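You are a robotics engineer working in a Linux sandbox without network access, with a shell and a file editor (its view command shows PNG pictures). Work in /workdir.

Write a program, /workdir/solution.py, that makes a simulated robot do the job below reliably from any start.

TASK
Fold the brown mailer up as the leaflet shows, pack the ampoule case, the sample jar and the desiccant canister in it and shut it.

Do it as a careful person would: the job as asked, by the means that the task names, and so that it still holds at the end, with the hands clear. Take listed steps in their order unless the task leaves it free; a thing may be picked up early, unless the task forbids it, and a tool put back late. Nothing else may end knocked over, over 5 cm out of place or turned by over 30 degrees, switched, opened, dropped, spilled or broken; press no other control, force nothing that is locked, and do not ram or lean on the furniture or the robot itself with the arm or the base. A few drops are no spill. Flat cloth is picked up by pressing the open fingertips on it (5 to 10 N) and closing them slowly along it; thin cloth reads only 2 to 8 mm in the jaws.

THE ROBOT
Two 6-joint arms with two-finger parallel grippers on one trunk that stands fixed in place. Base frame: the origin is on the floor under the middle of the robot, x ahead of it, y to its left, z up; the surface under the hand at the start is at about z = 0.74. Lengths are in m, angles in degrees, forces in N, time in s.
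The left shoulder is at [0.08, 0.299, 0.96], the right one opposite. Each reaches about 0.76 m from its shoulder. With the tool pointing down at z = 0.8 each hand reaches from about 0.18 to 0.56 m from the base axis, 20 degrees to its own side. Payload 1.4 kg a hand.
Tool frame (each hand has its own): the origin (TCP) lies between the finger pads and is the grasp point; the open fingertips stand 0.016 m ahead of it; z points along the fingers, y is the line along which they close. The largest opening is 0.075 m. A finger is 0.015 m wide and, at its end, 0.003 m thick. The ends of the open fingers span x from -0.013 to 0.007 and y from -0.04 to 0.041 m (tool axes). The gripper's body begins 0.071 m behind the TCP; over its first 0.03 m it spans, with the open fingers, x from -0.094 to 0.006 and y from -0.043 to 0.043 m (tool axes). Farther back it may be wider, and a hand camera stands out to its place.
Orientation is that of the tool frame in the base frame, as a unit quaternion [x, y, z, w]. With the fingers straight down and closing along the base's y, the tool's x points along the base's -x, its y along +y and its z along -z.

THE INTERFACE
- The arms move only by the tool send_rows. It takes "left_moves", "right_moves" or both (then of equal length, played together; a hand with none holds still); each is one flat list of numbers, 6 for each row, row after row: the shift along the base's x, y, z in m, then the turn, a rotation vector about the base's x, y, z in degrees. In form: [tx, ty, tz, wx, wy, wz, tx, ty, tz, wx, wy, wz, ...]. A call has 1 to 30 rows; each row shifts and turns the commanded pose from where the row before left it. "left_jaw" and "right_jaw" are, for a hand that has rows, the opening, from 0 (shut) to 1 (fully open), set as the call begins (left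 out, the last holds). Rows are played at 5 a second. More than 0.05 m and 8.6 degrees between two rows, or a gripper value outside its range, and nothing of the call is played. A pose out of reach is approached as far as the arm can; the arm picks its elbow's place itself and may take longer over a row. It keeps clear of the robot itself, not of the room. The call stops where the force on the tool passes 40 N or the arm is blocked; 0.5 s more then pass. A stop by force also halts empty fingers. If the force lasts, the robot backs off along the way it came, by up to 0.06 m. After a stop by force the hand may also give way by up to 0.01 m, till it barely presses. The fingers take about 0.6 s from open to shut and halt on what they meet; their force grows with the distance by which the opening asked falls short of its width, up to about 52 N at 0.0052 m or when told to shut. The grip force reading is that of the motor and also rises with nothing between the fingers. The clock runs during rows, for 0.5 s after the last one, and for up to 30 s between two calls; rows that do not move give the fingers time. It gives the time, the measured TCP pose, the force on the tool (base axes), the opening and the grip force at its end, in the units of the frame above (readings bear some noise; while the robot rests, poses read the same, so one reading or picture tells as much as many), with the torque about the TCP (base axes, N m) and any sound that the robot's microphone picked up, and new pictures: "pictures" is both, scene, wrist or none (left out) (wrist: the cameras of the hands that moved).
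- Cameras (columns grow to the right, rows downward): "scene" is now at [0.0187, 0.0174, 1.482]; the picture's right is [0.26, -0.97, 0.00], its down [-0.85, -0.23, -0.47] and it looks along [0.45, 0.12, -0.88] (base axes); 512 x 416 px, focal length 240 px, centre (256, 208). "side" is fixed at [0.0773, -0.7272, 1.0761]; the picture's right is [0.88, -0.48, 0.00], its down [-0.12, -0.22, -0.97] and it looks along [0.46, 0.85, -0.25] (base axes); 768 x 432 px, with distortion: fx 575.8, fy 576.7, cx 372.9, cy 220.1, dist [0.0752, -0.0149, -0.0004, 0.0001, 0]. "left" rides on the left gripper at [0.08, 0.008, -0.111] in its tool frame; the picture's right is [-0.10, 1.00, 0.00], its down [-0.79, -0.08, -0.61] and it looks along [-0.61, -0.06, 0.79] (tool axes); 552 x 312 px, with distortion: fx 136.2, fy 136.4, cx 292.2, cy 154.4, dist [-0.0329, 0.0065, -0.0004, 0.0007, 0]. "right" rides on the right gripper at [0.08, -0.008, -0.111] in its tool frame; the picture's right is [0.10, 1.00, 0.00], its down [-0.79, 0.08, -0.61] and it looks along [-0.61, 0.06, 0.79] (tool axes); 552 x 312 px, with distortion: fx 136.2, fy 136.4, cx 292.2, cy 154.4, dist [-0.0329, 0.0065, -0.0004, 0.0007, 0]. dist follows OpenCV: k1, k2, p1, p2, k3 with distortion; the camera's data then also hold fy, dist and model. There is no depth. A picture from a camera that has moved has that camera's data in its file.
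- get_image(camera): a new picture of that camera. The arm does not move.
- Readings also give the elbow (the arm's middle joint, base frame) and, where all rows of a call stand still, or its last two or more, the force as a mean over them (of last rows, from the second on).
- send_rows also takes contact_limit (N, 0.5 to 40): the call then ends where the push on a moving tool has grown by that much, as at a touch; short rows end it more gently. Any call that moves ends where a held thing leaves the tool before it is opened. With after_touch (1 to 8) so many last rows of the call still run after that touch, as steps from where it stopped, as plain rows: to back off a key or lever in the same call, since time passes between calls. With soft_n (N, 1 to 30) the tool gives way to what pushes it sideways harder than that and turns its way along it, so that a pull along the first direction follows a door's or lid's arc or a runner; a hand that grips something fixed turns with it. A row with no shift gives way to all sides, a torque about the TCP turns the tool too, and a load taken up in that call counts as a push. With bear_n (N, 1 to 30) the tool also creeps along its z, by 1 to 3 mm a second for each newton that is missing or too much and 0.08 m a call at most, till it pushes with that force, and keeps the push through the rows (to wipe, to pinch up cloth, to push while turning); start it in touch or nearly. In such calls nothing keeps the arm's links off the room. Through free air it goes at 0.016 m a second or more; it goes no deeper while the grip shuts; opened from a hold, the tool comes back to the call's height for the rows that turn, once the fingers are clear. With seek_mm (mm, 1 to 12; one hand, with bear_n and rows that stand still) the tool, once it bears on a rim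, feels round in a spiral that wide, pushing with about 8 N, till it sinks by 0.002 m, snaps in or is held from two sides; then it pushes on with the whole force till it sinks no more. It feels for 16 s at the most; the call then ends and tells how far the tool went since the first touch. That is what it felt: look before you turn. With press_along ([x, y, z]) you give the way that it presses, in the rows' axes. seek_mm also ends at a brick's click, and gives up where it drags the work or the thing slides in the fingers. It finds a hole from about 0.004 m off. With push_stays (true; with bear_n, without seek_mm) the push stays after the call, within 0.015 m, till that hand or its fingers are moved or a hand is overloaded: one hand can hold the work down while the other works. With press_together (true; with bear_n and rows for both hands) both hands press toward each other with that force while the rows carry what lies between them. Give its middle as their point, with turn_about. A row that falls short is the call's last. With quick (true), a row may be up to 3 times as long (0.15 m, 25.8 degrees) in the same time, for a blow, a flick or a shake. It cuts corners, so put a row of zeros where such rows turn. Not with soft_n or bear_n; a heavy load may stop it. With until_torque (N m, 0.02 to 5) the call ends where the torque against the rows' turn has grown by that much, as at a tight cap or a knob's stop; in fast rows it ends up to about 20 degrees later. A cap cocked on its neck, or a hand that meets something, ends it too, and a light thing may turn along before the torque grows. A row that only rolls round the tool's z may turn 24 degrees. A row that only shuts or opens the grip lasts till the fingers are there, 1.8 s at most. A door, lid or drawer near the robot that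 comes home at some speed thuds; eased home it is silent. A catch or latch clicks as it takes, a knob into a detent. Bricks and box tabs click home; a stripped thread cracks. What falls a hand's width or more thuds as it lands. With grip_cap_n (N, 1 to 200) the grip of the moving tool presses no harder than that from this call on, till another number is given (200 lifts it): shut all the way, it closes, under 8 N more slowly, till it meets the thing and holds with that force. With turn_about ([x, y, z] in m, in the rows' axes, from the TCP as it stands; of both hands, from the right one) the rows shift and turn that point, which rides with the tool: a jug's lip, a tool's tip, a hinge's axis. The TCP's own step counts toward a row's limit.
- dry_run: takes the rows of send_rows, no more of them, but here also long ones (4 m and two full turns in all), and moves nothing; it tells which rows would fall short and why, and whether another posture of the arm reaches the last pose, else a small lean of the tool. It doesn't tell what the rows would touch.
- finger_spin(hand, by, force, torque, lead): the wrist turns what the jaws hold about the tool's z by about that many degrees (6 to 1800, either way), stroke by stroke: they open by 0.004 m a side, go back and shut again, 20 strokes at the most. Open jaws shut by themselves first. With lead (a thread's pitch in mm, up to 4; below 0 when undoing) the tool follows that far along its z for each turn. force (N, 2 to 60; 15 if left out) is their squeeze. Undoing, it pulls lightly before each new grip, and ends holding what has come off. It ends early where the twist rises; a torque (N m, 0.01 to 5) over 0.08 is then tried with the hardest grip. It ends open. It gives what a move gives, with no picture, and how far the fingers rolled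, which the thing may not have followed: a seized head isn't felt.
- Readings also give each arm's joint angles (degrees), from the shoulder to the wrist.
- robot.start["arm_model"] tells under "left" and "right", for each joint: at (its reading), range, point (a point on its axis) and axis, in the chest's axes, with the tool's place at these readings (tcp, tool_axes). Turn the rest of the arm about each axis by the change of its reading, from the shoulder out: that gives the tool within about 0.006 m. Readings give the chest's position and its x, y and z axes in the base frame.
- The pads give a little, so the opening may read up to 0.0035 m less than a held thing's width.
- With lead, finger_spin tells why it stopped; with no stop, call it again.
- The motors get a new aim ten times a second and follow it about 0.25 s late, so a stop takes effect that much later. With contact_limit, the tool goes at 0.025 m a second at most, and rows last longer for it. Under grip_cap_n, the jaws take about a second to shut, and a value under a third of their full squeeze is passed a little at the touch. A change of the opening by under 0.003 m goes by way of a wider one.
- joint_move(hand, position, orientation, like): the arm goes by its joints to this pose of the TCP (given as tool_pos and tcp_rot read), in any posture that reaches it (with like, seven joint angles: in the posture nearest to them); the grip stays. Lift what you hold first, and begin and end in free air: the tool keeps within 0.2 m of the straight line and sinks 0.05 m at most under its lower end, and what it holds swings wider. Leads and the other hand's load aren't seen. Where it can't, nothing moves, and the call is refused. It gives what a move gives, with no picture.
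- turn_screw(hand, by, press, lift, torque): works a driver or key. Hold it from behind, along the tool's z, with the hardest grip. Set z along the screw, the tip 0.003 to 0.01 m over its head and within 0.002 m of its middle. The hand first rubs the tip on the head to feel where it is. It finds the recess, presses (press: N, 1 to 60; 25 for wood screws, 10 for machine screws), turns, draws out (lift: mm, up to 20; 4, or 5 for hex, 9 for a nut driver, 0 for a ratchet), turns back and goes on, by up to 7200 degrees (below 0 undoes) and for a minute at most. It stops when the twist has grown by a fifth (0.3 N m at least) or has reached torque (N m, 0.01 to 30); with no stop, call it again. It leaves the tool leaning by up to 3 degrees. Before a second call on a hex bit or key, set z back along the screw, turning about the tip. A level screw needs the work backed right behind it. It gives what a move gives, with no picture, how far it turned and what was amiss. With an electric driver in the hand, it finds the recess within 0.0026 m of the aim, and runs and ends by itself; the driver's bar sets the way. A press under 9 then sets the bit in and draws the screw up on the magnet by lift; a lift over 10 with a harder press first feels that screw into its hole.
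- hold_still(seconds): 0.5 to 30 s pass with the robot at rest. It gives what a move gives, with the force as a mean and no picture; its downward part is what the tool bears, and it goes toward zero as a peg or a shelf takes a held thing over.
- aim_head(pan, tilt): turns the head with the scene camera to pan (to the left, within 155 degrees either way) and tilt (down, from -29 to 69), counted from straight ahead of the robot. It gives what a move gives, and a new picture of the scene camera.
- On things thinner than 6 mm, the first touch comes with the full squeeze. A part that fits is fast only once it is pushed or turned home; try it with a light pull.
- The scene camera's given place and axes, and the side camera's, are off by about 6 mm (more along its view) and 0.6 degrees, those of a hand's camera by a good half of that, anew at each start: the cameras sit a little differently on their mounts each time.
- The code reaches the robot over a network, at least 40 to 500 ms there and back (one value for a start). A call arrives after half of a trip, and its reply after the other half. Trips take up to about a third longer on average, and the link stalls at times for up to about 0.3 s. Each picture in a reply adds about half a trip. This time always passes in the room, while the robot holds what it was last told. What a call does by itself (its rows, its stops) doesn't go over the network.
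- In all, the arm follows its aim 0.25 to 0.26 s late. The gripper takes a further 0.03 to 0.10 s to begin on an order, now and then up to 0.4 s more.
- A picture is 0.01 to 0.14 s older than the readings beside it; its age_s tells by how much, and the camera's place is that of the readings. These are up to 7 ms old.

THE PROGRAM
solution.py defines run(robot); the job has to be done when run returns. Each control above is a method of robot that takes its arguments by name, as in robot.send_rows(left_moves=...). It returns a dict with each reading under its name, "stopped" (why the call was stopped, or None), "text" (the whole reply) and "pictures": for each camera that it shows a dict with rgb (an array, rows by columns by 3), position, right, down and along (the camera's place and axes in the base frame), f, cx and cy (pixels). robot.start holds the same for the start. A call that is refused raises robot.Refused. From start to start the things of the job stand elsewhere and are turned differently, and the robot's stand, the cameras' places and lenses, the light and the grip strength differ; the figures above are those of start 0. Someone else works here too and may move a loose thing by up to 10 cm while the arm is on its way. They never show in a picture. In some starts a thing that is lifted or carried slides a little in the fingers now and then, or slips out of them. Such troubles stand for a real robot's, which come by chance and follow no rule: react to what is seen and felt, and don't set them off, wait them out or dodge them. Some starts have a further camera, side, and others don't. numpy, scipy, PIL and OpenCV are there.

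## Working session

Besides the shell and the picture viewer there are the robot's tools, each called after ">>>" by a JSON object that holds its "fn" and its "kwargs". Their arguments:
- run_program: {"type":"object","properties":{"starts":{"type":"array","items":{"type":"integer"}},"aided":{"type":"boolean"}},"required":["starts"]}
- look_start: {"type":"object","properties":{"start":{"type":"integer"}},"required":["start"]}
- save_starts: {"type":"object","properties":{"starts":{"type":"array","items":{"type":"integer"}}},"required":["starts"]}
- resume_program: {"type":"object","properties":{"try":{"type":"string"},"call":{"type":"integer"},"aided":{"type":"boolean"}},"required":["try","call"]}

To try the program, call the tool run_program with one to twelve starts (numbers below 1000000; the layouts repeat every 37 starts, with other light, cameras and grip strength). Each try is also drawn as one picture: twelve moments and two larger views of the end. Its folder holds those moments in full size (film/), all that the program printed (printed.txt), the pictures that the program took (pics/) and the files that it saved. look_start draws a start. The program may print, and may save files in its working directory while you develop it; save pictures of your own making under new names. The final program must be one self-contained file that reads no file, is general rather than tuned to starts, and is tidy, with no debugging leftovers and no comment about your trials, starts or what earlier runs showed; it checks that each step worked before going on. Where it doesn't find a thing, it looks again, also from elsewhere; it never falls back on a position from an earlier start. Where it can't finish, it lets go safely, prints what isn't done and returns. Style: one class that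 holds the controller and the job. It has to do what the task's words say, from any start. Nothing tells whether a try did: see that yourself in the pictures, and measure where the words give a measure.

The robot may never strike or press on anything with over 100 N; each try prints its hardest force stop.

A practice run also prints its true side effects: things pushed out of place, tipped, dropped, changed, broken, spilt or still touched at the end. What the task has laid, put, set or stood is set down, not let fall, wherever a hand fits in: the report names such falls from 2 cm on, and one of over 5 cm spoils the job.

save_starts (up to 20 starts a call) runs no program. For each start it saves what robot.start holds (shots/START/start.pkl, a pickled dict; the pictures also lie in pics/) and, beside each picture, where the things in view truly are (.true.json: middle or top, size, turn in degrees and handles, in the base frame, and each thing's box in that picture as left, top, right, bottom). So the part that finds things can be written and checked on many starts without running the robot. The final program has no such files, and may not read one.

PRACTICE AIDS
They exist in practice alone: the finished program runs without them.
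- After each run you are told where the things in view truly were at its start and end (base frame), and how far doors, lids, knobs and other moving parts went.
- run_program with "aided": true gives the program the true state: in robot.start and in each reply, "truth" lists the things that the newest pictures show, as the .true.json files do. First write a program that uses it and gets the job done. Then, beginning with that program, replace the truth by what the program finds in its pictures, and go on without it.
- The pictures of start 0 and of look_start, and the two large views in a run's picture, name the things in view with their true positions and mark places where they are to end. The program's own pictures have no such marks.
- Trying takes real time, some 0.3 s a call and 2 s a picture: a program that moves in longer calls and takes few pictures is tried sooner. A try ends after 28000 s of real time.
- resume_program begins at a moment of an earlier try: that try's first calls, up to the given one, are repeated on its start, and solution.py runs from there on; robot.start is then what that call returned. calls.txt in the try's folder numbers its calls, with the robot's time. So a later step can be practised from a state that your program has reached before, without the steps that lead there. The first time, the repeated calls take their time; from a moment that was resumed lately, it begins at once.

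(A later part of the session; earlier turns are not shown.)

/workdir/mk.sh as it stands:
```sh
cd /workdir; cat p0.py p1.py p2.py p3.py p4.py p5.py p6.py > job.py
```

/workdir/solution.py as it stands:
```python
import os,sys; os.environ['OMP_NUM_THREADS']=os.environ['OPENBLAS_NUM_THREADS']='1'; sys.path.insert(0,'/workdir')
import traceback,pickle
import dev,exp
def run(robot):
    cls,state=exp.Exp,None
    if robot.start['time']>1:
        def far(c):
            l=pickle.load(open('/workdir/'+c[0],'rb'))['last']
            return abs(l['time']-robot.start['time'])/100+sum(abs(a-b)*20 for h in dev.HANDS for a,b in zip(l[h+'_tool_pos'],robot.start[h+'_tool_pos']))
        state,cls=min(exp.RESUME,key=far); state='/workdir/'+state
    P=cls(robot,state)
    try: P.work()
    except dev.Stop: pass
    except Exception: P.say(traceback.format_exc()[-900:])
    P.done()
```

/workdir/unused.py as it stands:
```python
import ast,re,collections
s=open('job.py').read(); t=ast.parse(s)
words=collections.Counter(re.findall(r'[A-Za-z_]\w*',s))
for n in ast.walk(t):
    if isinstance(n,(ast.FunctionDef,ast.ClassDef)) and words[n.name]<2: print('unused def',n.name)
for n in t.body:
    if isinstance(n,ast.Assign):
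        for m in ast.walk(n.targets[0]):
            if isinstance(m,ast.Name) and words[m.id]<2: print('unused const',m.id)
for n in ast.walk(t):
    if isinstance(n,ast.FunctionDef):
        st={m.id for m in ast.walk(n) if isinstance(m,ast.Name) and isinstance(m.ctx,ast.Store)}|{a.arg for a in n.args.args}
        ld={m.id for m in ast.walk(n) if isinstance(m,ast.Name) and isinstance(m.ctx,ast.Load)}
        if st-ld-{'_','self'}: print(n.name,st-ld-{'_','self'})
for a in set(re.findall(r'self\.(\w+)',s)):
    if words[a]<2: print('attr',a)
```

```bash
cd /workdir && cat p5.py; sed -n 264,334p p6.py
```

```text
    # ------------------------------------------------------------ getting ready

    def survey(self):
        """Find the blank and the things, get to know the arms, and choose where to work."""
        self.park(HANDS)
        self.now = self.robot.aim_head(pan=0, tilt=62)
        self.search(self.shoot('scene'))
        self.inspect(cameras=['scene'], spread=14)
        self.calibrate()
        self.look_round(THINGS)
        self.inspect()
        self.map_bench([self.shoot(camera) for camera in CAMERAS])
        self.choose_places()

    def calibrate(self):
        """Learn each arm's errors by looking at its own fingers and at the blank, in several postures."""
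        looks = dict.fromkeys(HANDS, 0)
        for aside, height, heading, pitch, lean, gap in 2 * POSTURES:
            x, y = np.clip(apply(self.box(), MIDDLE)[:2], (370, -20), (440, 100))
            self.fly({h: pose((x, y + aside * SIDE[h], TABLE + height),
                              attitude(-heading * SIDE[h], pitch, -lean * SIDE[h])) for h in HANDS},
                     60, gap, pictures='both')
            if not self.fit_card(self.shoot('scene')):
                self.inspect(cameras=['scene'])
            for hand in HANDS:
                picture = self.shoot(hand)
                self.fit_fingers(picture)
                looks[hand] += self.fit_card(picture)
            if min(looks.values()) >= 3:
                return
        raise RuntimeError("the hands' cameras do not make out the blank")

    def look_round(self, names):
        """Look for things all over the bench: with the head, and then with the hands from place to place."""
        self.park(HANDS, pictures='both')
        scores = {name: self.find(name, [self.shoot('scene')]) for name in names}
        for x, y, heading in OUTLOOKS:
            unsure = [name for name in names if scores[name] < SURE]
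            if unsure:
                self.fly({h: pose((x, y * SIDE[h], TABLE + 200), attitude(heading * SIDE[h])) for h in HANDS},
                         200, pictures='both')
                pictures = [self.shoot(camera) for camera in CAMERAS]
                scores.update({name: self.find(name, pictures, to_beat=scores[name]) for name in unsure})
        for name in names:
            if scores[name] <= LIKELY:
                raise RuntimeError(f'the {name} is nowhere to be seen')

    def locate(self, name):
        """Find a thing again, first about where it was."""
        if self.find(name, [self.shoot(camera) for camera in CAMERAS], self.things[name]) <= LIKELY:
            self.look_round([name])

    def lack(self, chart, frames, points, wanted):
        """By how much a chart falls short of what is wanted, at the worst of these points in any of these frames."""
        return max(wanted - self.charted(chart, [apply(frame, points) for frame in frames]).min(), 0)

    def elbow_room(self, spheres):
        return (self.charted(self.room, spheres) - spheres[:, 3]).min()

    def sliding(self, goal):
        """Frames on the blank's way to a place: it is shifted first, and then turned about its middle."""
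        start, end = self.box() @ pose(MIDDLE), on_table(goal) @ pose(MIDDLE)
        shift = (end - start)[:3, 3]
        between = shifted(start, shift)
        frames = [blend(start, between, t) for t in np.linspace(0, 1, int(norm(shift) / 40) + 2)]
        frames += [blend(between, end, t) for t in np.linspace(0, 1, int(norm(rotvec(end @ inv(start))) / 12) + 2)[1:]]
        return [frame @ pose(-MIDDLE) for frame in frames]

    def choose_places(self):
        """Choose where the mailer is to lie: across for its walls, roomy for its wings, straight for all the rest."""
        outline = CORNERS[:, :3]

        def across(place):
            frames, turn = [on_table(place)], wrap(self.x[BOX][2] - place[2])
            turning = [frames[0] @ about(MIDDLE, (0, 0, angle)) for angle in np.linspace(0, turn, 9)]
            tips = [(hand, frames[0] @ pose(*on_line(v, z, lean)))
                    for hand, v, z, lean in (('left', -130, 40, -52), ('right', 290, 15, 55))]
            arms = np.vstack([self.spheres(*tip)[:-12] for tip in tips])
            hard = sum(not self.reaches(hand, shifted(tip, (0, 0, z))) for hand, tip in tips for z in (0, 50))
            return (3 * self.lack(self.room, turning, outline, 8) + 2 * max(30 - self.elbow_room(arms), 0)
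                    + 3 * self.lack(self.footing, frames, patch(-60, 60, -125, 290), 25)
                    + abs(place - (405, 95, 180)) @ (0.3, 0.1, 2) + 1.5 * max(388 - place[0], 0) + 300 * hard)

        def straight(place):
            frames = [on_table(place)]
            return (3 * self.lack(self.room, frames, patch(-220, 220, -60, 170), 10)
                    + self.lack(self.room, frames, patch(-340, 340, -60, 130), 0)
                    + 3 * self.lack(self.footing, frames, patch(-150, 150, -70, 60), 20)
                    + abs(place - (422, 55, -90)) @ (0.5, 0.2, 0))

        def roomy(place):
            frames = [on_table(place)]
            return (sum(self.lack(self.room, frames, patch(0, 370 * s, 60, 150), 0) for s in (1, -1))
                    + 3 * self.lack(self.footing, frames, patch(-95, 95, -15, 60), 20)
                    + 0.9 * norm(place - self.straight))

        places = list(itertools.product(range(360, 446, 12), range(-40, 181, 20), range(156, 189, 8)))
        self.across = min(np.array(places), key=across)
        places = [(x, y, -90) for x in range(410, 451, 6) for y in range(-35, 111, 15) if x + y / 2 > 420]
        self.straight = min(np.array(places), key=straight)
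        self.roomy = min(self.straight + list(itertools.product(range(-48, 1, 8), range(-24, 25, 8), [0])), key=roomy)
        turning = [blend(on_table(self.across), on_table(self.straight), t) for t in np.linspace(0, 1, 9)]
        self.keep_free((self.sliding(self.across), outline), (turning, patch(-218, 218, -55, 55)),
                       (turning[:1], patch(-65, 60, -210, 390)), (turning[-1:], patch(-245, 245, -110, 110)),
                       (turning[-1:], patch(-170, 170, -200, 180)))

    def keep_free(self, *areas):
        """Chart how far each spot is from the areas that the work needs; each is some frames and points in them."""
        used, corner = np.zeros(self.room.shape, np.uint8), np.subtract(*BENCH[:2])
        for frames, points in areas:
            for frame in frames:
                spots = (apply(frame, points)[:, :2] - corner) / BENCH[2]
                cv2.fillConvexPoly(used, cv2.convexHull(np.round(spots[:, ::-1]).astype(np.int32)), 1)
        self.spare = signed_distance(used)

    def lay_out(self):
        self.until('laying out the blank', lambda: self.is_at(self.across, 16, 5), self.slide, self.look, 10)

    def slide(self):
        """Press on the flat blank with both hands and take it toward its place, as far as they can follow it."""
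        def pressing(hand, point):
            pitch = 28 * ramp(stretch(hand, point), 420, 620) - 22 * ramp(-point[0], -320, -260)
            tip = pose(point + (0, 0, CARD + 7 * abs(sind(pitch))), attitude(bearing(hand, point), pitch))
            poses = [shifted(tip, (0, 0, z)) for z in (0, 45, 110)]
            on_bench = self.charted(self.footing, [point])[0] > 30
            if on_bench and self.reaches(hand, tip, 25) and self.reaches(hand, poses[1]):
                return tip, np.vstack([self.spheres(hand, frame) for frame in poses])

        def abreast(left, right):
            between = (left[0] - right[0])[:3, 3]
            return between[1] if norm(between) > 150 and apart(left[1], right[1]) > 35 else 0

        frames = self.sliding(self.across)
        ways = {h: [[pressing(h, apply(frame, (*spot, 0))) for frame in frames] for spot in SPOTS] for h in HANDS}
        options = []
        for left, right in itertools.product(*ways.values()):
            widths = [abreast(a, b) if a and b else 0 for a, b in zip(left, right)]
            count = np.argmax(np.r_[widths, 0] < 90)
            if count > 1:
                upright = min(-tip[2, 2] for tip, _ in left[:count] + right[:count])
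                options.append((count + upright + min(*widths[:count], 220) / 100, count, dict(left=left, right=right)))
        if not options:
            raise RuntimeError('the blank is out of reach')
        _, count, ways = max(options, key=lambda option: option[0])
        self.drag({h: [tip for tip, _ in ways[h][:count]] for h in HANDS})

    def drag(self, tips):
        """Press with both hands and take them along together, pulling as hard as the bench's friction needs."""
        down = np.array((0, 0, -5.0))

        def pulling(a, b):
            shift = (b - a)[:3, 3] * (1, 1, 0)
            return [(blend(a, b, t), down + 3 * shift / (norm(shift) + 1)) for t in (1 / 3, 2 / 3, 1)]

        def lag(hand):
            return (self.aim[hand][0] - self.tip(hand))[:3, 3] * (1, 1, 0)

        def between_tips():
            left, right = (self.tip(h)[:2, 3] for h in HANDS)
            return on_table((*(left + right) / 2, atand(*(left - right)[::-1])))

        self.fly({h: shifted(tips[h][0], (0, 0, 45)) for h in HANDS}, 70, jaw=0)
        self.move({h: [(shifted(tips[h][0], (0, 0, 8)), FREE), (tips[h][0], FREE), (tips[h][0], down)]
                   for h in HANDS}, 15)
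        held = inv(between_tips()) @ self.box()
        paths = {h: sum(map(pulling, tips[h], tips[h][1:]), []) for h in HANDS}
        for first in range(0, len(paths['left']), 15):
            self.move({h: paths[h][first:first + 15] for h in HANDS}, rest=1, again=0)
            if max(norm(lag(h)) for h in HANDS) > 30:
                break
        for _ in range(3):
            if 6 < max(norm(lag(h)) for h in HANDS) < 30:
                self.move({h: [(self.aim[h][0], self.aim[h][1] + 0.13 * lag(h))] for h in HANDS}, rest=1, again=0)
        self.assume_at(between_tips() @ held)
        self.move({h: [(self.tip(h), down), (self.tip(h), FREE), (shifted(self.tip(h), (0, 0, 45)), FREE)]
                   for h in HANDS})

    # ------------------------------------------------------------ handling the things

    def grasp(self, name, place, hand, pitch, any_way=False):
        """The cost and the pose of the best way for a hand to hold a thing that stands at a place."""
        length, width = THINGS[name][:2]
        ahead, best = bearing(hand, place), (np.inf, None)
        others = [(*p[:2], TABLE + 8, THINGS[n][0] / 2) for n, p in self.things.items() if n != name]
        others = np.vstack([self.card(), *others])
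        lengthwise = length > width and not any_way
        for heading in place[2] + np.array((0, 180)) if lengthwise else ahead + np.arange(-90, 91, 30):
            tip = on_table((*place[:2], heading)) @ holding(pitch)
            if self.reaches(hand, tip, 20) and self.reaches(hand, hovering(tip), 20):
                low, high = (self.spheres(hand, frame, width + 28)[:-12] for frame in (tip, hovering(tip)))
                room = min(apart(low, others) + 15, self.elbow_room(low), self.elbow_room(high) + 10)
                missed = sum(norm((tip - old)[:3, 3]) < 15 and norm(rotvec(tip @ inv(old))) < 10 for old in self.tried)
                cost = abs(wrap(heading - ahead)) / 15 + abs(pitch - PITCH) + stretch(hand, place) / 50
                best = min(best, (cost + 3 * max(25 - room, 0) + 30 * missed, tip), key=lambda option: option[0])
        return best

    def grasps(self, name, place, pitches):
        """The ways to take a thing, the best first: cost, pose, hand and pitch."""
        ways = [(*self.grasp(name, place, hand, pitch), hand, pitch) for hand in HANDS for pitch in pitches]
        return sorted((option for option in ways if np.isfinite(option[0])), key=lambda option: option[0])

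    def packing_cost(self, name, place):
        """The cost of the grasp for packing, even if the thing comes to stand a little nearer or farther."""
        return max(min(self.grasp(name, place + (x, 0, 0), hand, PITCH)[0] for hand in HANDS) for x in (-14, 14))

    def take(self, name, hand, tip):
        """Look at a thing from close by, and grip it about as the pose says."""
        place, (length, width, _, _) = self.things[name], THINGS[name]
        self.tried.append(tip)
        self.park(sorted(self.adrift | {OTHER[hand]}))
        self.fly({hand: hovering(tip)}, 110, width + 28, pictures='wrist')
        seen = any(self.find(name, [self.shoot(camera)], place) > LIKELY for camera in (hand, 'scene'))
        turn = wrap(2 * (self.things[name][2] - place[2])) / 2 if length > width else 0
        tip = on_table((*self.things[name][:2], turn)) @ inv(on_table((*place[:2], 0))) @ tip
        if not (seen and self.reaches(hand, tip, 6)) or norm(self.things[name][:2] - place[:2]) > 25:
            raise RuntimeError(f'the {name} is not where it was')
        place = self.things[name]
        self.move({hand: [(shifted(tip, (0, 0, 38)), FREE)]}, 15, rest=1, pictures='wrist')
        self.find(name, [self.shoot(hand)], place, SURE)
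        if norm(self.things[name][:2] - place[:2]) > 12:
            raise RuntimeError(f'the {name} has moved')
        self.move({hand: [(tip, FREE)]}, 15)
        self.grip([hand], 0, 7, grip_cap_n=25)
        self.check_hold(name, hand)
        self.tried.clear()

    def check_hold(self, name, hand):
        if not -6 < self.gap(hand) - THINGS[name][1] < 4:
            raise RuntimeError(f'the {name} is not in the fingers')

    def set_down(self, name, hand, tip, height):
        """Carry the held thing at that height, stand it down where the pose says, and leave it."""
        self.fly({hand: shifted(tip, (0, 0, 25))}, height, again=0)
        self.check_hold(name, hand)
        self.move({hand: [(tip, FREE), (tip, np.array((0, 0, -3.0)))]}, 8, rest=2, again=0)
        self.things[name] = self.put[name] = standing(tip)
        self.move({hand: [(tip, FREE)]})
        self.grip([hand], THINGS[name][1] + 16, grip_cap_n=200)
        self.move({hand: [(shifted(tip, (0, 0, height)), FREE), (shifted(hovering(tip), (0, 0, height - 40)), FREE)]},
                  25, pictures='both')

    def is_aside(self, name):
        """Whether a thing is out of the way of the work and in easy reach, or as nearly so as it could be put."""
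        place = self.things[name]
        clear = self.charted(self.spare, [place])[0] > THINGS[name][0] / 2 + 6
        return (clear and min(stretch(h, place) for h in HANDS) < 610
                or name in self.put and norm(place[:2] - self.put[name][:2]) < 15)

    def set_aside(self, name):
        """Move a thing to the nearest free spot, if possible one from which it can be packed."""
        place, half = self.things[name], THINGS[name][0] / 2
        spots = cells(*BENCH[:2], 16).reshape(-1, 2)
        others = np.array([p[:2] for n, p in self.things.items() if n != name])
        lacks = ((self.charted(self.spare, spots), half + 18, 1.5), (self.charted(self.room, spots), 60, 1),
                 (self.charted(self.room, spots), 100, 0.3), (self.charted(self.footing, spots), half + 25, 2),
                 (cdist(spots, others).min(1), half + 60, 1), (spots[:, 0], 305, 0.5))
        crowding = sum(weight * (wanted - values).clip(0) for values, wanted, weight in lacks)
        for _, tip, hand, pitch in self.grasps(name, place, PITCHES):
            far = stretch(hand, spots)
            cost = crowding + 0.2 * (far - 490).clip(0) + 2 * (far - 590).clip(0) + norm(spots - place[:2], axis=1) / 30
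            options = [(cost[i], *self.grasp(name, spots[i], hand, pitch, True)) for i in np.argsort(cost)[:25]]
            options = [(a + b + min(self.packing_cost(name, standing(goal)), 200) / 4, goal)
                       for a, b, goal in options if goal is not None]
            if options:
                self.take(name, hand, tip)
                return self.set_down(name, hand, min(options, key=lambda option: option[0])[1], 40)
        raise RuntimeError(f'the {name} cannot be reached')

    def clear_bench(self):
        for name in THINGS:
            self.until(f'setting the {name} aside', lambda: self.is_aside(name), lambda: self.set_aside(name),
                       lambda: self.locate(name), 5)
        self.look()

    def in_mailer(self, name):
        """Where a thing is in the mailer's frame."""
        return apply(inv(self.box()), (*self.things[name][:2], 0))[:2]

    def is_inside(self, name):
        return (abs(self.in_mailer(name)) < (78, 46)).all()

    def stow(self, name):
        """Carry a thing low to the mailer's side, lift it over, and stand it in its place."""
        ways, (u, v) = self.grasps(name, self.things[name], PITCHES), THINGS[name][3]
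        straight_in = [option for option in ways if option[3] == PITCH and option[0] < ways[0][0] + 40]
        if not straight_in:
            return self.set_aside(name)
        _, tip, hand, _ = straight_in[0]
        self.take(name, hand, tip)
        beside, inside = (self.box() @ pose(point, rot((0, 0, 90))) @ holding(PITCH)
                          for point in ((-175 * SIDE[hand], v, 35), (u, v, CARD)))
        self.fly({hand: beside}, 40, again=0)
        self.set_down(name, hand, inside, 85)

    def pack(self):
        self.keep_free(([self.box()], patch(-170, 170, -200, 180)))
        for name in THINGS:
            self.until(f'packing the {name}', lambda: self.is_inside(name), lambda: self.stow(name),
                       lambda: self.locate(name), 7)
        self.look()

    def draw_along(self, name, goal):
        """Draw a packed thing by its top along the mailer; the wing on that side may get bent back by the hand."""
        u, v = np.clip(self.in_mailer(name), (-70, -30), (70, 24))
        top, matrix = CARD + THINGS[name][2] + 2, attitude(90, np.interp(v, (-30, 24), (18, 36)))
        hand = 'left' if u < 0 else 'right'
        self.assume(hand + ' wing', 90, 7)
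        self.creased.discard(hand + ' wing')
        self.hop(hand, (u, v, 80), matrix, 100, jaw=0)
        self.press(hand, (u, v, top), matrix, 5)
        self.press(hand, (goal, v, top), matrix, 5, 2 * np.sign(goal - u), ())
        self.release([hand], 70)

    def clear_sides(self, look):
        """See that no packed thing has slid to a side, where a wing would come down on it."""
        def look_for(name):
            self.find(name, [self.shoot(camera) for camera in CAMERAS], self.things[name])
            if not self.is_inside(name):
                self.things[name] = packed[name]

        packed = {name: np.r_[apply(self.box(), (*THINGS[name][3], 0))[:2], 0] for name in THINGS}
        self.things.update(packed)
        for name in THINGS:
            look_for(name)
            self.until(f'the place of the {name}', lambda: abs(self.in_mailer(name)[0]) < 55,
                       lambda: self.draw_along(name, 40 * np.sign(self.in_mailer(name)[0])),
                       lambda: (look(), look_for(name)), enough=lambda: self.is_inside(name))

        if self.crease(hand + ' rim') + self.crease(hand + ' inner') < 40:
            start = around(hinge, np.clip(angle - 12, 5, 28), 112, matrix, 4)
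            self.hop(hand, start[0] + (24 * s, 0, 25), matrix, 85, jaw=0)
            rising = ((min(angle, 40), 108), (45, 104), (65, 101), (80, 98), (88, 96))
            self.go(hand, [(start[0] + (24 * s, 0, 0), matrix), start]
                    + [around(hinge, a, r, matrix, 4, 1.3) for a, r in rising], 25, braced=True)
            for gap in (19, 38, 56):
                self.go(hand, [self.straddle(hand, 88, 4, 2, 38, gap + 6 * (gap < 50), 32, 1.5)[0]],
                        15, jaw=gap, braced=True)
            stages = ((20, 42, 36, 0), (35, 42, 39, 0), (50, 42, 42, 0), (66, 34, 43, 1), (82, 24, 44, 2))
            self.go(hand, [self.straddle(hand, 90, rim, 12, lean, 56.5, reach, hug=hug)[0]
                           for rim, lean, reach, hug in stages], 15, braced=True)
        else:
            matrix, half = attitude(90, 15, 42 * s), 37.5 * np.array([-s * cosd(42), 0, sind(42)])
            lower = [around(hinge, a, r, matrix, push=push) for a, r, push in
                     ((angle - 14, 80, 0), (angle - 6, 60, 0), ((angle + 90) / 2, 46, 2), (90, 34, 3))]
            self.hop(hand, lower[0][0] + half + (10 * s, 0, 25), matrix, 110, jaw=75)
            self.go(hand, [(point + half, matrix, force) for point, _, force in lower], 15, braced=True)
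            self.go(hand, [self.straddle(hand, 90, 82, 12, 24, 56, 44, hug=2)[0]], 10, jaw=56, braced=True)
        for inner, lean in ((28, 15), (48, 8)):
            waypoint, gap = self.straddle(hand, 90, 96, inner, lean, reach=47, push=3, hug=2)
            self.go(hand, [waypoint], 10, jaw=gap, braced=True)
            self.wait(5)

    def squeeze_side(self, hand):
        """Squeeze the double wall and draw it down, so that its tabs find their slots."""
        s, height = -SIDE[hand], 11

        def astride(gap, z, outward=0, down=0):
            return (s * (94.8 - gap / 2), 0, z), attitude(90, 12), (s * outward, 0, -down)

        if self.crease(hand + ' outer') < 80:
            self.roll_side(hand)
        else:
            self.hop(hand, *astride(18, 85)[:2], 100, jaw=36)
            self.go(hand, [astride(18, 50), astride(22, 30)], 12)
        self.go(hand, [astride(36, 14, -2, 2), astride(26, height, 0, 1)], 8, jaw=36, braced=True)
        for _ in range(2):
            miss = 11 - self.where(hand)[2]
            if abs(miss) > 2.5:
                height += miss
                self.go(hand, [astride(26, height, 0, 1)], 8, braced=True)
        for force in (26, 36):
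            self.grip([hand], 0, 7, grip_cap_n=force)
            if self.gap(hand) < 10.5:
                break
        thickness = self.gap(hand) + PAD_GIVE * self.now[hand + '_finger_force']
        for bite in (1.3, 0.7):                               # so lightly that the fingers slide down
            if self.clicks < 2:
                self.grip([hand], thickness - bite, 4, grip_cap_n=200)
                start = astride(10, min(self.where(hand)[2], 10))
                self.go(hand, [start, astride(10, 4, 3, 10), astride(10, 4, 3, 21)], 8, rest=4)
                self.go(hand, [astride(10, self.where(hand)[2], 0, 2)], 8)
        self.grip([hand], 30, grip_cap_n=200)
        self.release([hand], 70)
        self.expect({hand + ' outer': 90, hand + ' rim': 86, hand + ' inner': 94})
        self.expect({f'{hand} {wall} ear': 90 for wall in WALLS})

    def press_rim(self, hand, out, v, matrix, gap, force, inward):
        """Touch a rim lightly until the fingers are that far out; then press, a little inward lest the mailer tip."""
        u = -SIDE[hand] * out
        spot = np.array([u + 7 * matrix[0, 2], v, 61.5])      # leaning fingers land short of their aim
        self.hop(hand, spot + (0, 0, 28), matrix, 100, jaw=gap)
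        self.touch(hand, spot, matrix, 4)
        for _ in range(3):
            miss = u - self.where(hand)[0]
            if abs(miss) > 2.5:
                spot[0] += np.clip(0.7 * miss, -4, 4)
                self.touch(hand, spot, matrix, 4)
        if self.where(hand)[2] < 53:
            raise RuntimeError(f'the {hand} hand has missed the rim')
```

```bash
cd /workdir && sh mk.sh && cp job.py solution.py && awk 'length>120' p?.py | wc -l && python unused.py; find . -iname "*leaf*" | head; ls runs | sed 's/.*_start//' | sort -n | uniq | tr '\n' ' '
```

```text
0
unused def run
unused def __init__
0 2 3 5 6 8 12 13 16 21 23 32 36 38 39 41 42 43 44 45 46 47 48 50 51 52 53 54 55 56 57 58 59 60 61 62 63 64 65 66 67 68 70 71 72 73 77 111 112 113 115 116 117 118 119 120 121 123 143 148 149 153 154 157 159 160 162 164 171 177 180 185 186 187 188 189 190 191 192 193 194 195 196 197 198 199 200 201 202 203 204 205 206 207 208 209 210 211 212 213 214 215 216 217 218 219 220 221 222 223 224 225 226 227 228 229 230 231 232 233 234 235 236 
```

View /workdir/runs/094_start222/film.png

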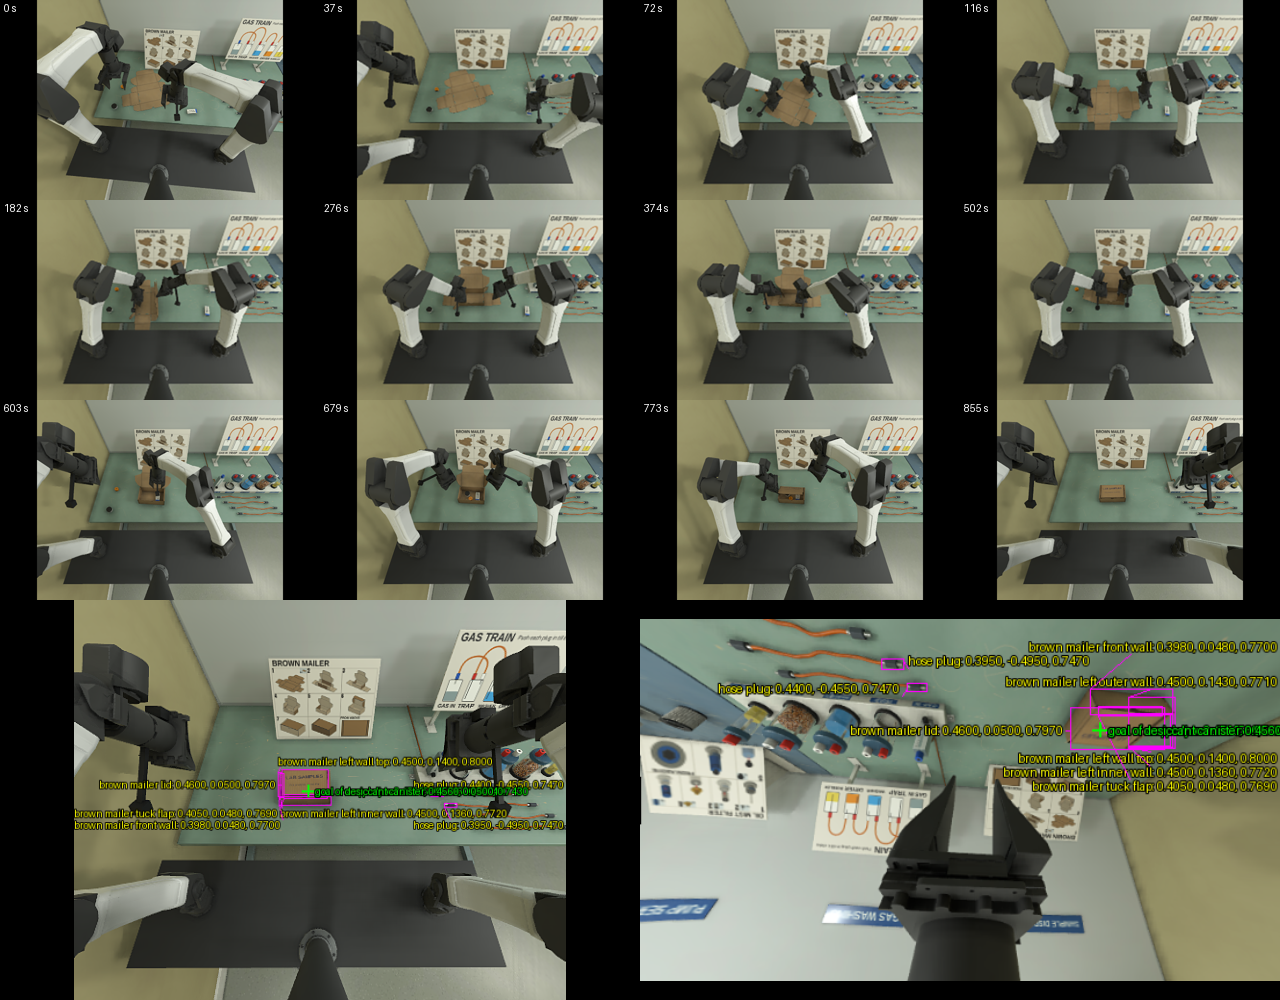

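>>> {"fn": "run_program", "kwargs": {"starts": [300,301,302,303,304,305,306,307,308,309,310,311]}}

```text
start 300: the program ran to its end; ended at 934 s after 415 calls; force stops 0; side effects: none; picture: runs/095_start300/film.png
truly, at the start (base frame, m): brown mailer middle [0.4, 0.141, 0.741], turned -127.0 degrees; ampoule case middle [0.339, -0.183, 0.749], turned 82.0 degrees; brown mailer inside top [0.403, 0.138, 0.743], turned -127.0 degrees; sample jar middle [0.389, 0.353, 0.752], turned 99.0 degrees; desiccant canister middle [0.299, 0.306, 0.748], turned 61.0 degrees; brown mailer left front ear middle [0.402, 0.281, 0.741], turned to -0.0 degrees (shut 90.0, open 0.0); brown mailer right inner wall middle [0.289, -0.009, 0.741], turned to 0.0 degrees (shut 90.0, open 0.0); brown mailer right wall top middle [0.308, 0.016, 0.741], turned to 0.0 degrees (shut 90.0, open 0.0); brown mailer right outer wall middle [0.327, 0.042, 0.741], turned to -0.0 degrees (shut 90.0, open 0.0); brown mailer front wall middle [0.334, 0.19, 0.741], turned to 0.0 degrees (shut 90.0, open 0.0); brown mailer right front ear middle [0.267, 0.098, 0.741], turned to -0.0 degrees (shut 90.0, open 0.0); brown mailer right back ear middle [0.398, 0.001, 0.741], turned to 0.0 degrees (shut 90.0, open 0.0); brown mailer left outer wall middle [0.473, 0.239, 0.741], turned to -0.0 degrees (shut 90.0, open 0.0); brown mailer left wall top middle [0.493, 0.265, 0.741], turned to 0.0 degrees (shut 90.0, open 0.0); brown mailer left inner wall middle [0.512, 0.29, 0.741], turned to 0.0 degrees (shut 90.0, open 0.0); brown mailer right lid wing middle [0.471, -0.041, 0.741], turned to 0.0 degrees (shut 90.0, open 0.0)
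truly, at the end (base frame, m): brown mailer middle [0.428, 0.057, 0.741], turned -89.0 degrees; ampoule case middle [0.434, 0.02, 0.752], turned 2.0 degrees; brown mailer inside top [0.432, 0.057, 0.743], turned -89.0 degrees; sample jar middle [0.445, 0.094, 0.755], turned 95.0 degrees; brown mailer left wall top middle [0.426, 0.147, 0.8], turned to 82.2 degrees (shut 90.0, open 0.0); brown mailer left front ear middle [0.396, 0.147, 0.769], turned to 89.5 degrees (shut 90.0, open 0.0); brown mailer left outer wall middle [0.426, 0.151, 0.771], turned to 89.6 degrees (shut 90.0, open 0.0); brown mailer left inner wall middle [0.426, 0.143, 0.772], turned to 97.0 degrees (shut 90.0, open 0.0); brown mailer left lid wing middle [0.434, 0.135, 0.776], turned to 100.8 degrees (shut 90.0, open 0.0); hose plug middle [0.39, -0.405, 0.747], turned -180.0 degrees; brown mailer left back ear middle [0.459, 0.148, 0.771], turned to 89.6 degrees (shut 90.0, open 0.0); hose plug middle [0.345, -0.445, 0.747], turned -180.0 degrees; brown mailer lid middle [0.435, 0.057, 0.797], turned to 97.8 degrees (shut 90.0, open 0.0); hose plug middle [0.3, -0.49, 0.747], turned -180.0 degrees; brown mailer front wall middle [0.374, 0.056, 0.77], turned to 89.9 degrees (shut 90.0, open 0.0); brown mailer tuck flap middle [0.38, 0.056, 0.769], turned to 81.0 degrees (shut 90.0, open 0.0)
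truly, parts that move: brown mailer left front ear turns from 90 (shut) to 0 (open) degrees: -0 at the start, -76.6 to 157.2 on the way, 89.5 at the end; brown mailer right inner wall turns from 90 (shut) to 0 (open) degrees: 0 at the start, 0 to 110.8 on the way, 98 at the end; brown mailer right wall top turns from 90 (shut) to 0 (open) degrees: 0 at the start, 0 to 99.3 on the way, 81.2 at the end; brown mailer right outer wall turns from 90 (shut) to 0 (open) degrees: -0 at the start, -0 to 90.5 on the way, 89.6 at the end; brown mailer front wall turns from 90 (shut) to 0 (open) degrees: 0 at the start, 0 to 160.5 on the way, 89.9 at the end; brown mailer right front ear turns from 90 (shut) to 0 (open) degrees: -0 at the start, -76.6 to 150.9 on the way, 89.5 at the end; brown mailer right back ear turns from 90 (shut) to 0 (open) degrees: 0 at the start, -77.4 to 159.2 on the way, 89.4 at the end; brown mailer left outer wall turns from 90 (shut) to 0 (open) degrees: -0 at the start, -0 to 90.5 on the way, 89.6 at the end
Setback with packing the ampoule case: the ampoule case has moved
The mailer is folded, packed and shut.

start 301: the program ran to its end; ended at 1003 s after 371 calls; force stops 1, the hardest at 40 N; side effects: none; picture: runs/095_start301/film.png
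truly, at the start (base frame, m): brown mailer middle [0.474, 0.123, 0.741], turned -97.0 degrees; ampoule case middle [0.564, -0.133, 0.749], turned 84.0 degrees; brown mailer inside top [0.477, 0.123, 0.743], turned -97.0 degrees; sample jar middle [0.513, 0.412, 0.752], turned 25.0 degrees; desiccant canister middle [0.652, 0.406, 0.748], turned 19.0 degrees; brown mailer right front ear middle [0.378, 0.021, 0.741], turned to -0.0 degrees (shut 90.0, open 0.0); brown mailer left front ear middle [0.407, 0.246, 0.741], turned to -0.0 degrees (shut 90.0, open 0.0); brown mailer front wall middle [0.391, 0.134, 0.741], turned to 0.0 degrees (shut 90.0, open 0.0); brown mailer right wall top middle [0.454, -0.03, 0.741], turned to 0.0 degrees (shut 90.0, open 0.0); brown mailer right inner wall middle [0.45, -0.062, 0.741], turned to 0.0 degrees (shut 90.0, open 0.0); brown mailer right outer wall middle [0.458, 0.002, 0.741], turned to -0.0 degrees (shut 90.0, open 0.0); brown mailer left outer wall middle [0.489, 0.245, 0.741], turned to -0.0 degrees (shut 90.0, open 0.0); brown mailer left wall top middle [0.493, 0.277, 0.741], turned to 0.0 degrees (shut 90.0, open 0.0); brown mailer left inner wall middle [0.497, 0.308, 0.741], turned to 0.0 degrees (shut 90.0, open 0.0); brown mailer right back ear middle [0.54, 0.0, 0.741], turned to 0.0 degrees (shut 90.0, open 0.0); brown mailer left back ear middle [0.569, 0.225, 0.741], turned to 0.0 degrees (shut 90.0, open 0.0)
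truly, at the end (base frame, m): brown mailer middle [0.444, 0.056, 0.741], turned -93.0 degrees; ampoule case middle [0.436, 0.015, 0.752], turned -3.0 degrees; brown mailer inside top [0.448, 0.056, 0.743], turned -93.0 degrees; sample jar middle [0.467, 0.094, 0.755], turned 40.0 degrees; desiccant canister middle [0.422, 0.069, 0.751], turned 8.0 degrees; brown mailer left wall top middle [0.448, 0.146, 0.8], turned to 83.7 degrees (shut 90.0, open 0.0); brown mailer left front ear middle [0.418, 0.147, 0.769], turned to 89.5 degrees (shut 90.0, open 0.0); brown mailer left outer wall middle [0.448, 0.149, 0.771], turned to 89.5 degrees (shut 90.0, open 0.0); brown mailer left inner wall middle [0.448, 0.142, 0.772], turned to 95.5 degrees (shut 90.0, open 0.0); brown mailer left lid wing middle [0.453, 0.134, 0.776], turned to 101.1 degrees (shut 90.0, open 0.0); brown mailer left back ear middle [0.48, 0.144, 0.771], turned to 89.6 degrees (shut 90.0, open 0.0); brown mailer lid middle [0.449, 0.056, 0.797], turned to 96.1 degrees (shut 90.0, open 0.0); brown mailer front wall middle [0.39, 0.059, 0.77], turned to 90.0 degrees (shut 90.0, open 0.0); brown mailer tuck flap middle [0.395, 0.058, 0.769], turned to 82.8 degrees (shut 90.0, open 0.0); brown mailer right wall top middle [0.439, -0.034, 0.8], turned to 86.0 degrees (shut 90.0, open 0.0); brown mailer right front ear middle [0.409, -0.033, 0.769], turned to 89.5 degrees (shut 90.0, open 0.0)
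truly, parts that move: brown mailer right front ear turns from 90 (shut) to 0 (open) degrees: -0 at the start, -77.4 to 151.1 on the way, 89.5 at the end; brown mailer left front ear turns from 90 (shut) to 0 (open) degrees: -0 at the start, -77.4 to 163.1 on the way, 89.5 at the end; brown mailer front wall turns from 90 (shut) to 0 (open) degrees: 0 at the start, 0 to 160.7 on the way, 90 at the end; brown mailer right wall top turns from 90 (shut) to 0 (open) degrees: 0 at the start, 0 to 99.4 on the way, 86 at the end; brown mailer right inner wall turns from 90 (shut) to 0 (open) degrees: 0 at the start, 0 to 110.6 on the way, 93.2 at the end; brown mailer right outer wall turns from 90 (shut) to 0 (open) degrees: -0 at the start, -0.3 to 90.5 on the way, 89.5 at the end; brown mailer left outer wall turns from 90 (shut) to 0 (open) degrees: -0 at the start, -0 to 90.5 on the way, 89.5 at the end; brown mailer left wall top turns from 90 (shut) to 0 (open) degrees: 0 at the start, -0.2 to 99.3 on the way, 83.7 at the end
The mailer is folded, packed and shut.

start 302: the program ran to its end; ended at 883 s after 384 calls; force stops 0; side effects: none; picture: runs/095_start302/film.png
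truly, at the start (base frame, m): brown mailer middle [0.247, 0.033, 0.741], turned -111.0 degrees; ampoule case middle [0.232, -0.244, 0.749], turned -32.0 degrees; brown mailer inside top [0.251, 0.032, 0.743], turned -111.0 degrees; sample jar middle [0.187, 0.215, 0.752], turned 166.0 degrees; desiccant canister middle [0.316, 0.301, 0.748], turned 20.0 degrees; brown mailer right back ear middle [0.283, -0.102, 0.741], turned to 0.0 degrees (shut 90.0, open 0.0); brown mailer back wall middle [0.325, 0.004, 0.741], turned to -0.0 degrees (shut 90.0, open 0.0); brown mailer right outer wall middle [0.204, -0.081, 0.741], turned to -0.0 degrees (shut 90.0, open 0.0); brown mailer right wall top middle [0.192, -0.111, 0.741], turned to 0.0 degrees (shut 90.0, open 0.0); brown mailer right lid wing middle [0.365, -0.122, 0.741], turned to 0.0 degrees (shut 90.0, open 0.0); brown mailer right inner wall middle [0.181, -0.141, 0.741], turned to 0.0 degrees (shut 90.0, open 0.0); brown mailer lid middle [0.401, -0.025, 0.741], turned to -0.0 degrees (shut 90.0, open 0.0); brown mailer front wall middle [0.17, 0.063, 0.741], turned to -0.0 degrees (shut 90.0, open 0.0); brown mailer left inner wall middle [0.314, 0.208, 0.741], turned to 0.0 degrees (shut 90.0, open 0.0); brown mailer left wall top middle [0.302, 0.178, 0.741], turned to 0.0 degrees (shut 90.0, open 0.0); brown mailer left back ear middle [0.364, 0.11, 0.741], turned to 0.0 degrees (shut 90.0, open 0.0)
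truly, at the end (base frame, m): brown mailer middle [0.421, 0.057, 0.741], turned -88.0 degrees; ampoule case middle [0.424, 0.018, 0.752], turned 2.0 degrees; brown mailer inside top [0.425, 0.057, 0.743], turned -88.0 degrees; sample jar middle [0.438, 0.095, 0.755], turned 171.0 degrees; desiccant canister middle [0.398, 0.067, 0.751], turned 21.0 degrees; brown mailer left wall top middle [0.417, 0.147, 0.8], turned to 80.7 degrees (shut 90.0, open 0.0); brown mailer left front ear middle [0.387, 0.146, 0.769], turned to 89.5 degrees (shut 90.0, open 0.0); brown mailer left outer wall middle [0.417, 0.15, 0.771], turned to 89.6 degrees (shut 90.0, open 0.0); brown mailer left inner wall middle [0.418, 0.143, 0.772], turned to 98.5 degrees (shut 90.0, open 0.0); brown mailer left lid wing middle [0.424, 0.135, 0.776], turned to 100.8 degrees (shut 90.0, open 0.0); brown mailer left back ear middle [0.45, 0.148, 0.771], turned to 89.5 degrees (shut 90.0, open 0.0); hose plug middle [0.34, -0.455, 0.747], turned -180.0 degrees; brown mailer lid middle [0.426, 0.057, 0.797], turned to 96.2 degrees (shut 90.0, open 0.0); hose plug middle [0.295, -0.495, 0.747], turned -180.0 degrees; brown mailer front wall middle [0.366, 0.055, 0.77], turned to 89.2 degrees (shut 90.0, open 0.0); brown mailer tuck flap middle [0.372, 0.055, 0.769], turned to 82.8 degrees (shut 90.0, open 0.0)
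truly, parts that move: brown mailer right back ear turns from 90 (shut) to 0 (open) degrees: 0 at the start, -75.4 to 169.9 on the way, 89.4 at the end; brown mailer back wall turns from 90 (shut) to 0 (open) degrees: -0 at the start, -1 to 160.1 on the way, 86.3 at the end; brown mailer right outer wall turns from 90 (shut) to 0 (open) degrees: -0 at the start, -0.3 to 90.5 on the way, 89.6 at the end; brown mailer right wall top turns from 90 (shut) to 0 (open) degrees: 0 at the start, 0 to 99.3 on the way, 80.6 at the end; brown mailer right lid wing turns from 90 (shut) to 0 (open) degrees: 0 at the start, 0 to 172 on the way, 100.7 at the end; brown mailer right inner wall turns from 90 (shut) to 0 (open) degrees: 0 at the start, 0 to 111.1 on the way, 98.6 at the end; brown mailer lid turns from 90 (shut) to 0 (open) degrees: -0 at the start, -83.1 to 96.3 on the way, 96.2 at the end; brown mailer front wall turns from 90 (shut) to 0 (open) degrees: -0 at the start, -0 to 160.5 on the way, 89.2 at the end
The mailer is folded, packed and shut.

start 303: the program ran to its end; ended at 955 s after 365 calls; force stops 0; side effects: none; picture: runs/095_start303/film.png
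truly, at the start (base frame, m): brown mailer middle [0.41, 0.084, 0.741], turned -114.0 degrees; ampoule case middle [0.628, -0.168, 0.749], turned -122.0 degrees; brown mailer inside top [0.414, 0.082, 0.743], turned -114.0 degrees; sample jar middle [0.462, 0.373, 0.752], turned 41.0 degrees; desiccant canister middle [0.39, 0.42, 0.748], turned 71.0 degrees; brown mailer right front ear middle [0.289, 0.013, 0.741], turned to -0.0 degrees (shut 90.0, open 0.0); brown mailer right wall top middle [0.347, -0.057, 0.741], turned to 0.0 degrees (shut 90.0, open 0.0); brown mailer right inner wall middle [0.334, -0.086, 0.741], turned to 0.0 degrees (shut 90.0, open 0.0); brown mailer right outer wall middle [0.36, -0.028, 0.741], turned to -0.0 degrees (shut 90.0, open 0.0); brown mailer front wall middle [0.335, 0.118, 0.741], turned to 0.0 degrees (shut 90.0, open 0.0); brown mailer right back ear middle [0.438, -0.053, 0.741], turned to 0.0 degrees (shut 90.0, open 0.0); brown mailer left front ear middle [0.382, 0.221, 0.741], turned to -0.0 degrees (shut 90.0, open 0.0); brown mailer back wall middle [0.486, 0.05, 0.741], turned to -0.0 degrees (shut 90.0, open 0.0); brown mailer left outer wall middle [0.46, 0.196, 0.741], turned to -0.0 degrees (shut 90.0, open 0.0); brown mailer left wall top middle [0.473, 0.225, 0.741], turned to 0.0 degrees (shut 90.0, open 0.0); brown mailer left inner wall middle [0.486, 0.254, 0.741], turned to 0.0 degrees (shut 90.0, open 0.0)
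truly, at the end (base frame, m): brown mailer middle [0.439, 0.05, 0.741], turned -89.0 degrees; ampoule case middle [0.436, 0.008, 0.752], turned -179.0 degrees; brown mailer inside top [0.443, 0.051, 0.743], turned -89.0 degrees; sample jar middle [0.458, 0.088, 0.755], turned 34.0 degrees; desiccant canister middle [0.423, 0.06, 0.751], turned 52.0 degrees; brown mailer left wall top middle [0.438, 0.141, 0.8], turned to 81.9 degrees (shut 90.0, open 0.0); brown mailer left front ear middle [0.407, 0.14, 0.769], turned to 89.5 degrees (shut 90.0, open 0.0); brown mailer left outer wall middle [0.438, 0.144, 0.771], turned to 89.6 degrees (shut 90.0, open 0.0); brown mailer left inner wall middle [0.438, 0.137, 0.772], turned to 97.3 degrees (shut 90.0, open 0.0); brown mailer left lid wing middle [0.446, 0.129, 0.776], turned to 101.0 degrees (shut 90.0, open 0.0); brown mailer left back ear middle [0.471, 0.141, 0.771], turned to 89.7 degrees (shut 90.0, open 0.0); hose plug middle [0.445, -0.445, 0.747], turned -180.0 degrees; hose plug middle [0.49, -0.405, 0.747], turned -180.0 degrees; brown mailer lid middle [0.446, 0.051, 0.797], turned to 98.2 degrees (shut 90.0, open 0.0); hose plug middle [0.4, -0.49, 0.747], turned -180.0 degrees; brown mailer front wall middle [0.385, 0.05, 0.77], turned to 90.0 degrees (shut 90.0, open 0.0)
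truly, parts that move: brown mailer right front ear turns from 90 (shut) to 0 (open) degrees: -0 at the start, -77.4 to 154 on the way, 89.5 at the end; brown mailer right wall top turns from 90 (shut) to 0 (open) degrees: 0 at the start, 0 to 99.4 on the way, 89.3 at the end; brown mailer right inner wall turns from 90 (shut) to 0 (open) degrees: 0 at the start, 0 to 110 on the way, 90 at the end; brown mailer right outer wall turns from 90 (shut) to 0 (open) degrees: -0 at the start, -0 to 90.5 on the way, 89.5 at the end; brown mailer front wall turns from 90 (shut) to 0 (open) degrees: 0 at the start, 0 to 160.7 on the way, 90 at the end; brown mailer right back ear turns from 90 (shut) to 0 (open) degrees: 0 at the start, -77.6 to 159 on the way, 89.5 at the end; brown mailer left front ear turns from 90 (shut) to 0 (open) degrees: -0 at the start, -77.4 to 158.6 on the way, 89.5 at the end; brown mailer back wall turns from 90 (shut) to 0 (open) degrees: -0 at the start, -0.9 to 160.7 on the way, 84.2 at the end
The mailer is folded, packed and shut.

start 304: the program ran to its end; ended at 932 s after 375 calls; force stops 0; side effects: none; picture: runs/095_start304/film.png
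truly, at the start (base frame, m): brown mailer middle [0.404, 0.01, 0.741], turned -84.0 degrees; ampoule case middle [0.386, -0.299, 0.749], turned 162.0 degrees; brown mailer inside top [0.408, 0.01, 0.743], turned -84.0 degrees; sample jar middle [0.398, 0.397, 0.752], turned 176.0 degrees; desiccant canister middle [0.517, 0.222, 0.748], turned 168.0 degrees; brown mailer left inner wall middle [0.385, 0.195, 0.741], turned to 0.0 degrees (shut 90.0, open 0.0); brown mailer left wall top middle [0.388, 0.164, 0.741], turned to 0.0 degrees (shut 90.0, open 0.0); brown mailer left front ear middle [0.311, 0.115, 0.741], turned to -0.0 degrees (shut 90.0, open 0.0); brown mailer left outer wall middle [0.391, 0.132, 0.741], turned to -0.0 degrees (shut 90.0, open 0.0); brown mailer front wall middle [0.321, 0.001, 0.741], turned to 0.0 degrees (shut 90.0, open 0.0); brown mailer right front ear middle [0.334, -0.112, 0.741], turned to -0.0 degrees (shut 90.0, open 0.0); brown mailer left back ear middle [0.473, 0.131, 0.741], turned to 0.0 degrees (shut 90.0, open 0.0); brown mailer right outer wall middle [0.416, -0.112, 0.741], turned to -0.0 degrees (shut 90.0, open 0.0); brown mailer right wall top middle [0.419, -0.144, 0.741], turned to 0.0 degrees (shut 90.0, open 0.0); brown mailer right inner wall middle [0.422, -0.176, 0.741], turned to 0.0 degrees (shut 90.0, open 0.0); brown mailer left lid wing middle [0.558, 0.129, 0.741], turned to 0.0 degrees (shut 90.0, open 0.0)
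truly, at the end (base frame, m): brown mailer middle [0.437, 0.057, 0.741], turned -90.0 degrees; ampoule case middle [0.435, 0.016, 0.752], turned -180.0 degrees; brown mailer inside top [0.441, 0.057, 0.743], turned -90.0 degrees; sample jar middle [0.454, 0.092, 0.755], turned 161.0 degrees; desiccant canister middle [0.415, 0.065, 0.751], turned 177.0 degrees; brown mailer left wall top middle [0.437, 0.147, 0.8], turned to 81.2 degrees (shut 90.0, open 0.0); brown mailer left front ear middle [0.407, 0.147, 0.769], turned to 89.5 degrees (shut 90.0, open 0.0); brown mailer left outer wall middle [0.437, 0.15, 0.771], turned to 89.6 degrees (shut 90.0, open 0.0); brown mailer left inner wall middle [0.437, 0.143, 0.772], turned to 98.0 degrees (shut 90.0, open 0.0); brown mailer left lid wing middle [0.444, 0.135, 0.776], turned to 100.8 degrees (shut 90.0, open 0.0); brown mailer left back ear middle [0.47, 0.147, 0.771], turned to 89.7 degrees (shut 90.0, open 0.0); brown mailer lid middle [0.444, 0.057, 0.797], turned to 97.5 degrees (shut 90.0, open 0.0); hose plug middle [0.44, -0.455, 0.747], turned -180.0 degrees; brown mailer front wall middle [0.383, 0.057, 0.77], turned to 90.1 degrees (shut 90.0, open 0.0); brown mailer tuck flap middle [0.389, 0.057, 0.769], turned to 81.4 degrees (shut 90.0, open 0.0); hose plug middle [0.395, -0.495, 0.747], turned -180.0 degrees
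truly, parts that move: brown mailer left inner wall turns from 90 (shut) to 0 (open) degrees: 0 at the start, -0.1 to 110.7 on the way, 98 at the end; brown mailer left wall top turns from 90 (shut) to 0 (open) degrees: 0 at the start, -0.2 to 99.4 on the way, 81.2 at the end; brown mailer left front ear turns from 90 (shut) to 0 (open) degrees: -0 at the start, -75.2 to 158.2 on the way, 89.5 at the end; brown mailer left outer wall turns from 90 (shut) to 0 (open) degrees: -0 at the start, -0 to 90.5 on the way, 89.6 at the end; brown mailer front wall turns from 90 (shut) to 0 (open) degrees: 0 at the start, 0 to 160 on the way, 90.1 at the end; brown mailer right front ear turns from 90 (shut) to 0 (open) degrees: -0 at the start, -75.2 to 152.2 on the way, 89.5 at the end; brown mailer left back ear turns from 90 (shut) to 0 (open) degrees: 0 at the start, -76.5 to 160.9 on the way, 89.7 at the end; brown mailer right outer wall turns from 90 (shut) to 0 (open) degrees: -0 at the start, -0 to 90.5 on the way, 89.5 at the end
The mailer is folded, packed and shut.

start 305: the program ran to its end; ended at 850 s after 380 calls; force stops 0; side effects: none; picture: runs/095_start305/film.png
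truly, at the start (base frame, m): brown mailer middle [0.425, 0.14, 0.741], turned -135.0 degrees; ampoule case middle [0.341, -0.119, 0.749], turned 178.0 degrees; brown mailer inside top [0.428, 0.137, 0.743], turned -135.0 degrees; sample jar middle [0.393, 0.336, 0.752], turned 172.0 degrees; desiccant canister middle [0.577, 0.363, 0.748], turned 31.0 degrees; brown mailer right inner wall middle [0.293, 0.008, 0.741], turned to 0.0 degrees (shut 90.0, open 0.0); brown mailer right wall top middle [0.316, 0.03, 0.741], turned to 0.0 degrees (shut 90.0, open 0.0); brown mailer left front ear middle [0.448, 0.278, 0.741], turned to -0.0 degrees (shut 90.0, open 0.0); brown mailer right outer wall middle [0.338, 0.053, 0.741], turned to -0.0 degrees (shut 90.0, open 0.0); brown mailer front wall middle [0.367, 0.198, 0.741], turned to 0.0 degrees (shut 90.0, open 0.0); brown mailer right back ear middle [0.402, 0.002, 0.741], turned to 0.0 degrees (shut 90.0, open 0.0); brown mailer right front ear middle [0.287, 0.117, 0.741], turned to -0.0 degrees (shut 90.0, open 0.0); brown mailer left outer wall middle [0.512, 0.226, 0.741], turned to -0.0 degrees (shut 90.0, open 0.0); brown mailer left wall top middle [0.535, 0.249, 0.741], turned to 0.0 degrees (shut 90.0, open 0.0); brown mailer right lid wing middle [0.469, -0.05, 0.741], turned to 0.0 degrees (shut 90.0, open 0.0); brown mailer left inner wall middle [0.557, 0.272, 0.741], turned to 0.0 degrees (shut 90.0, open 0.0)
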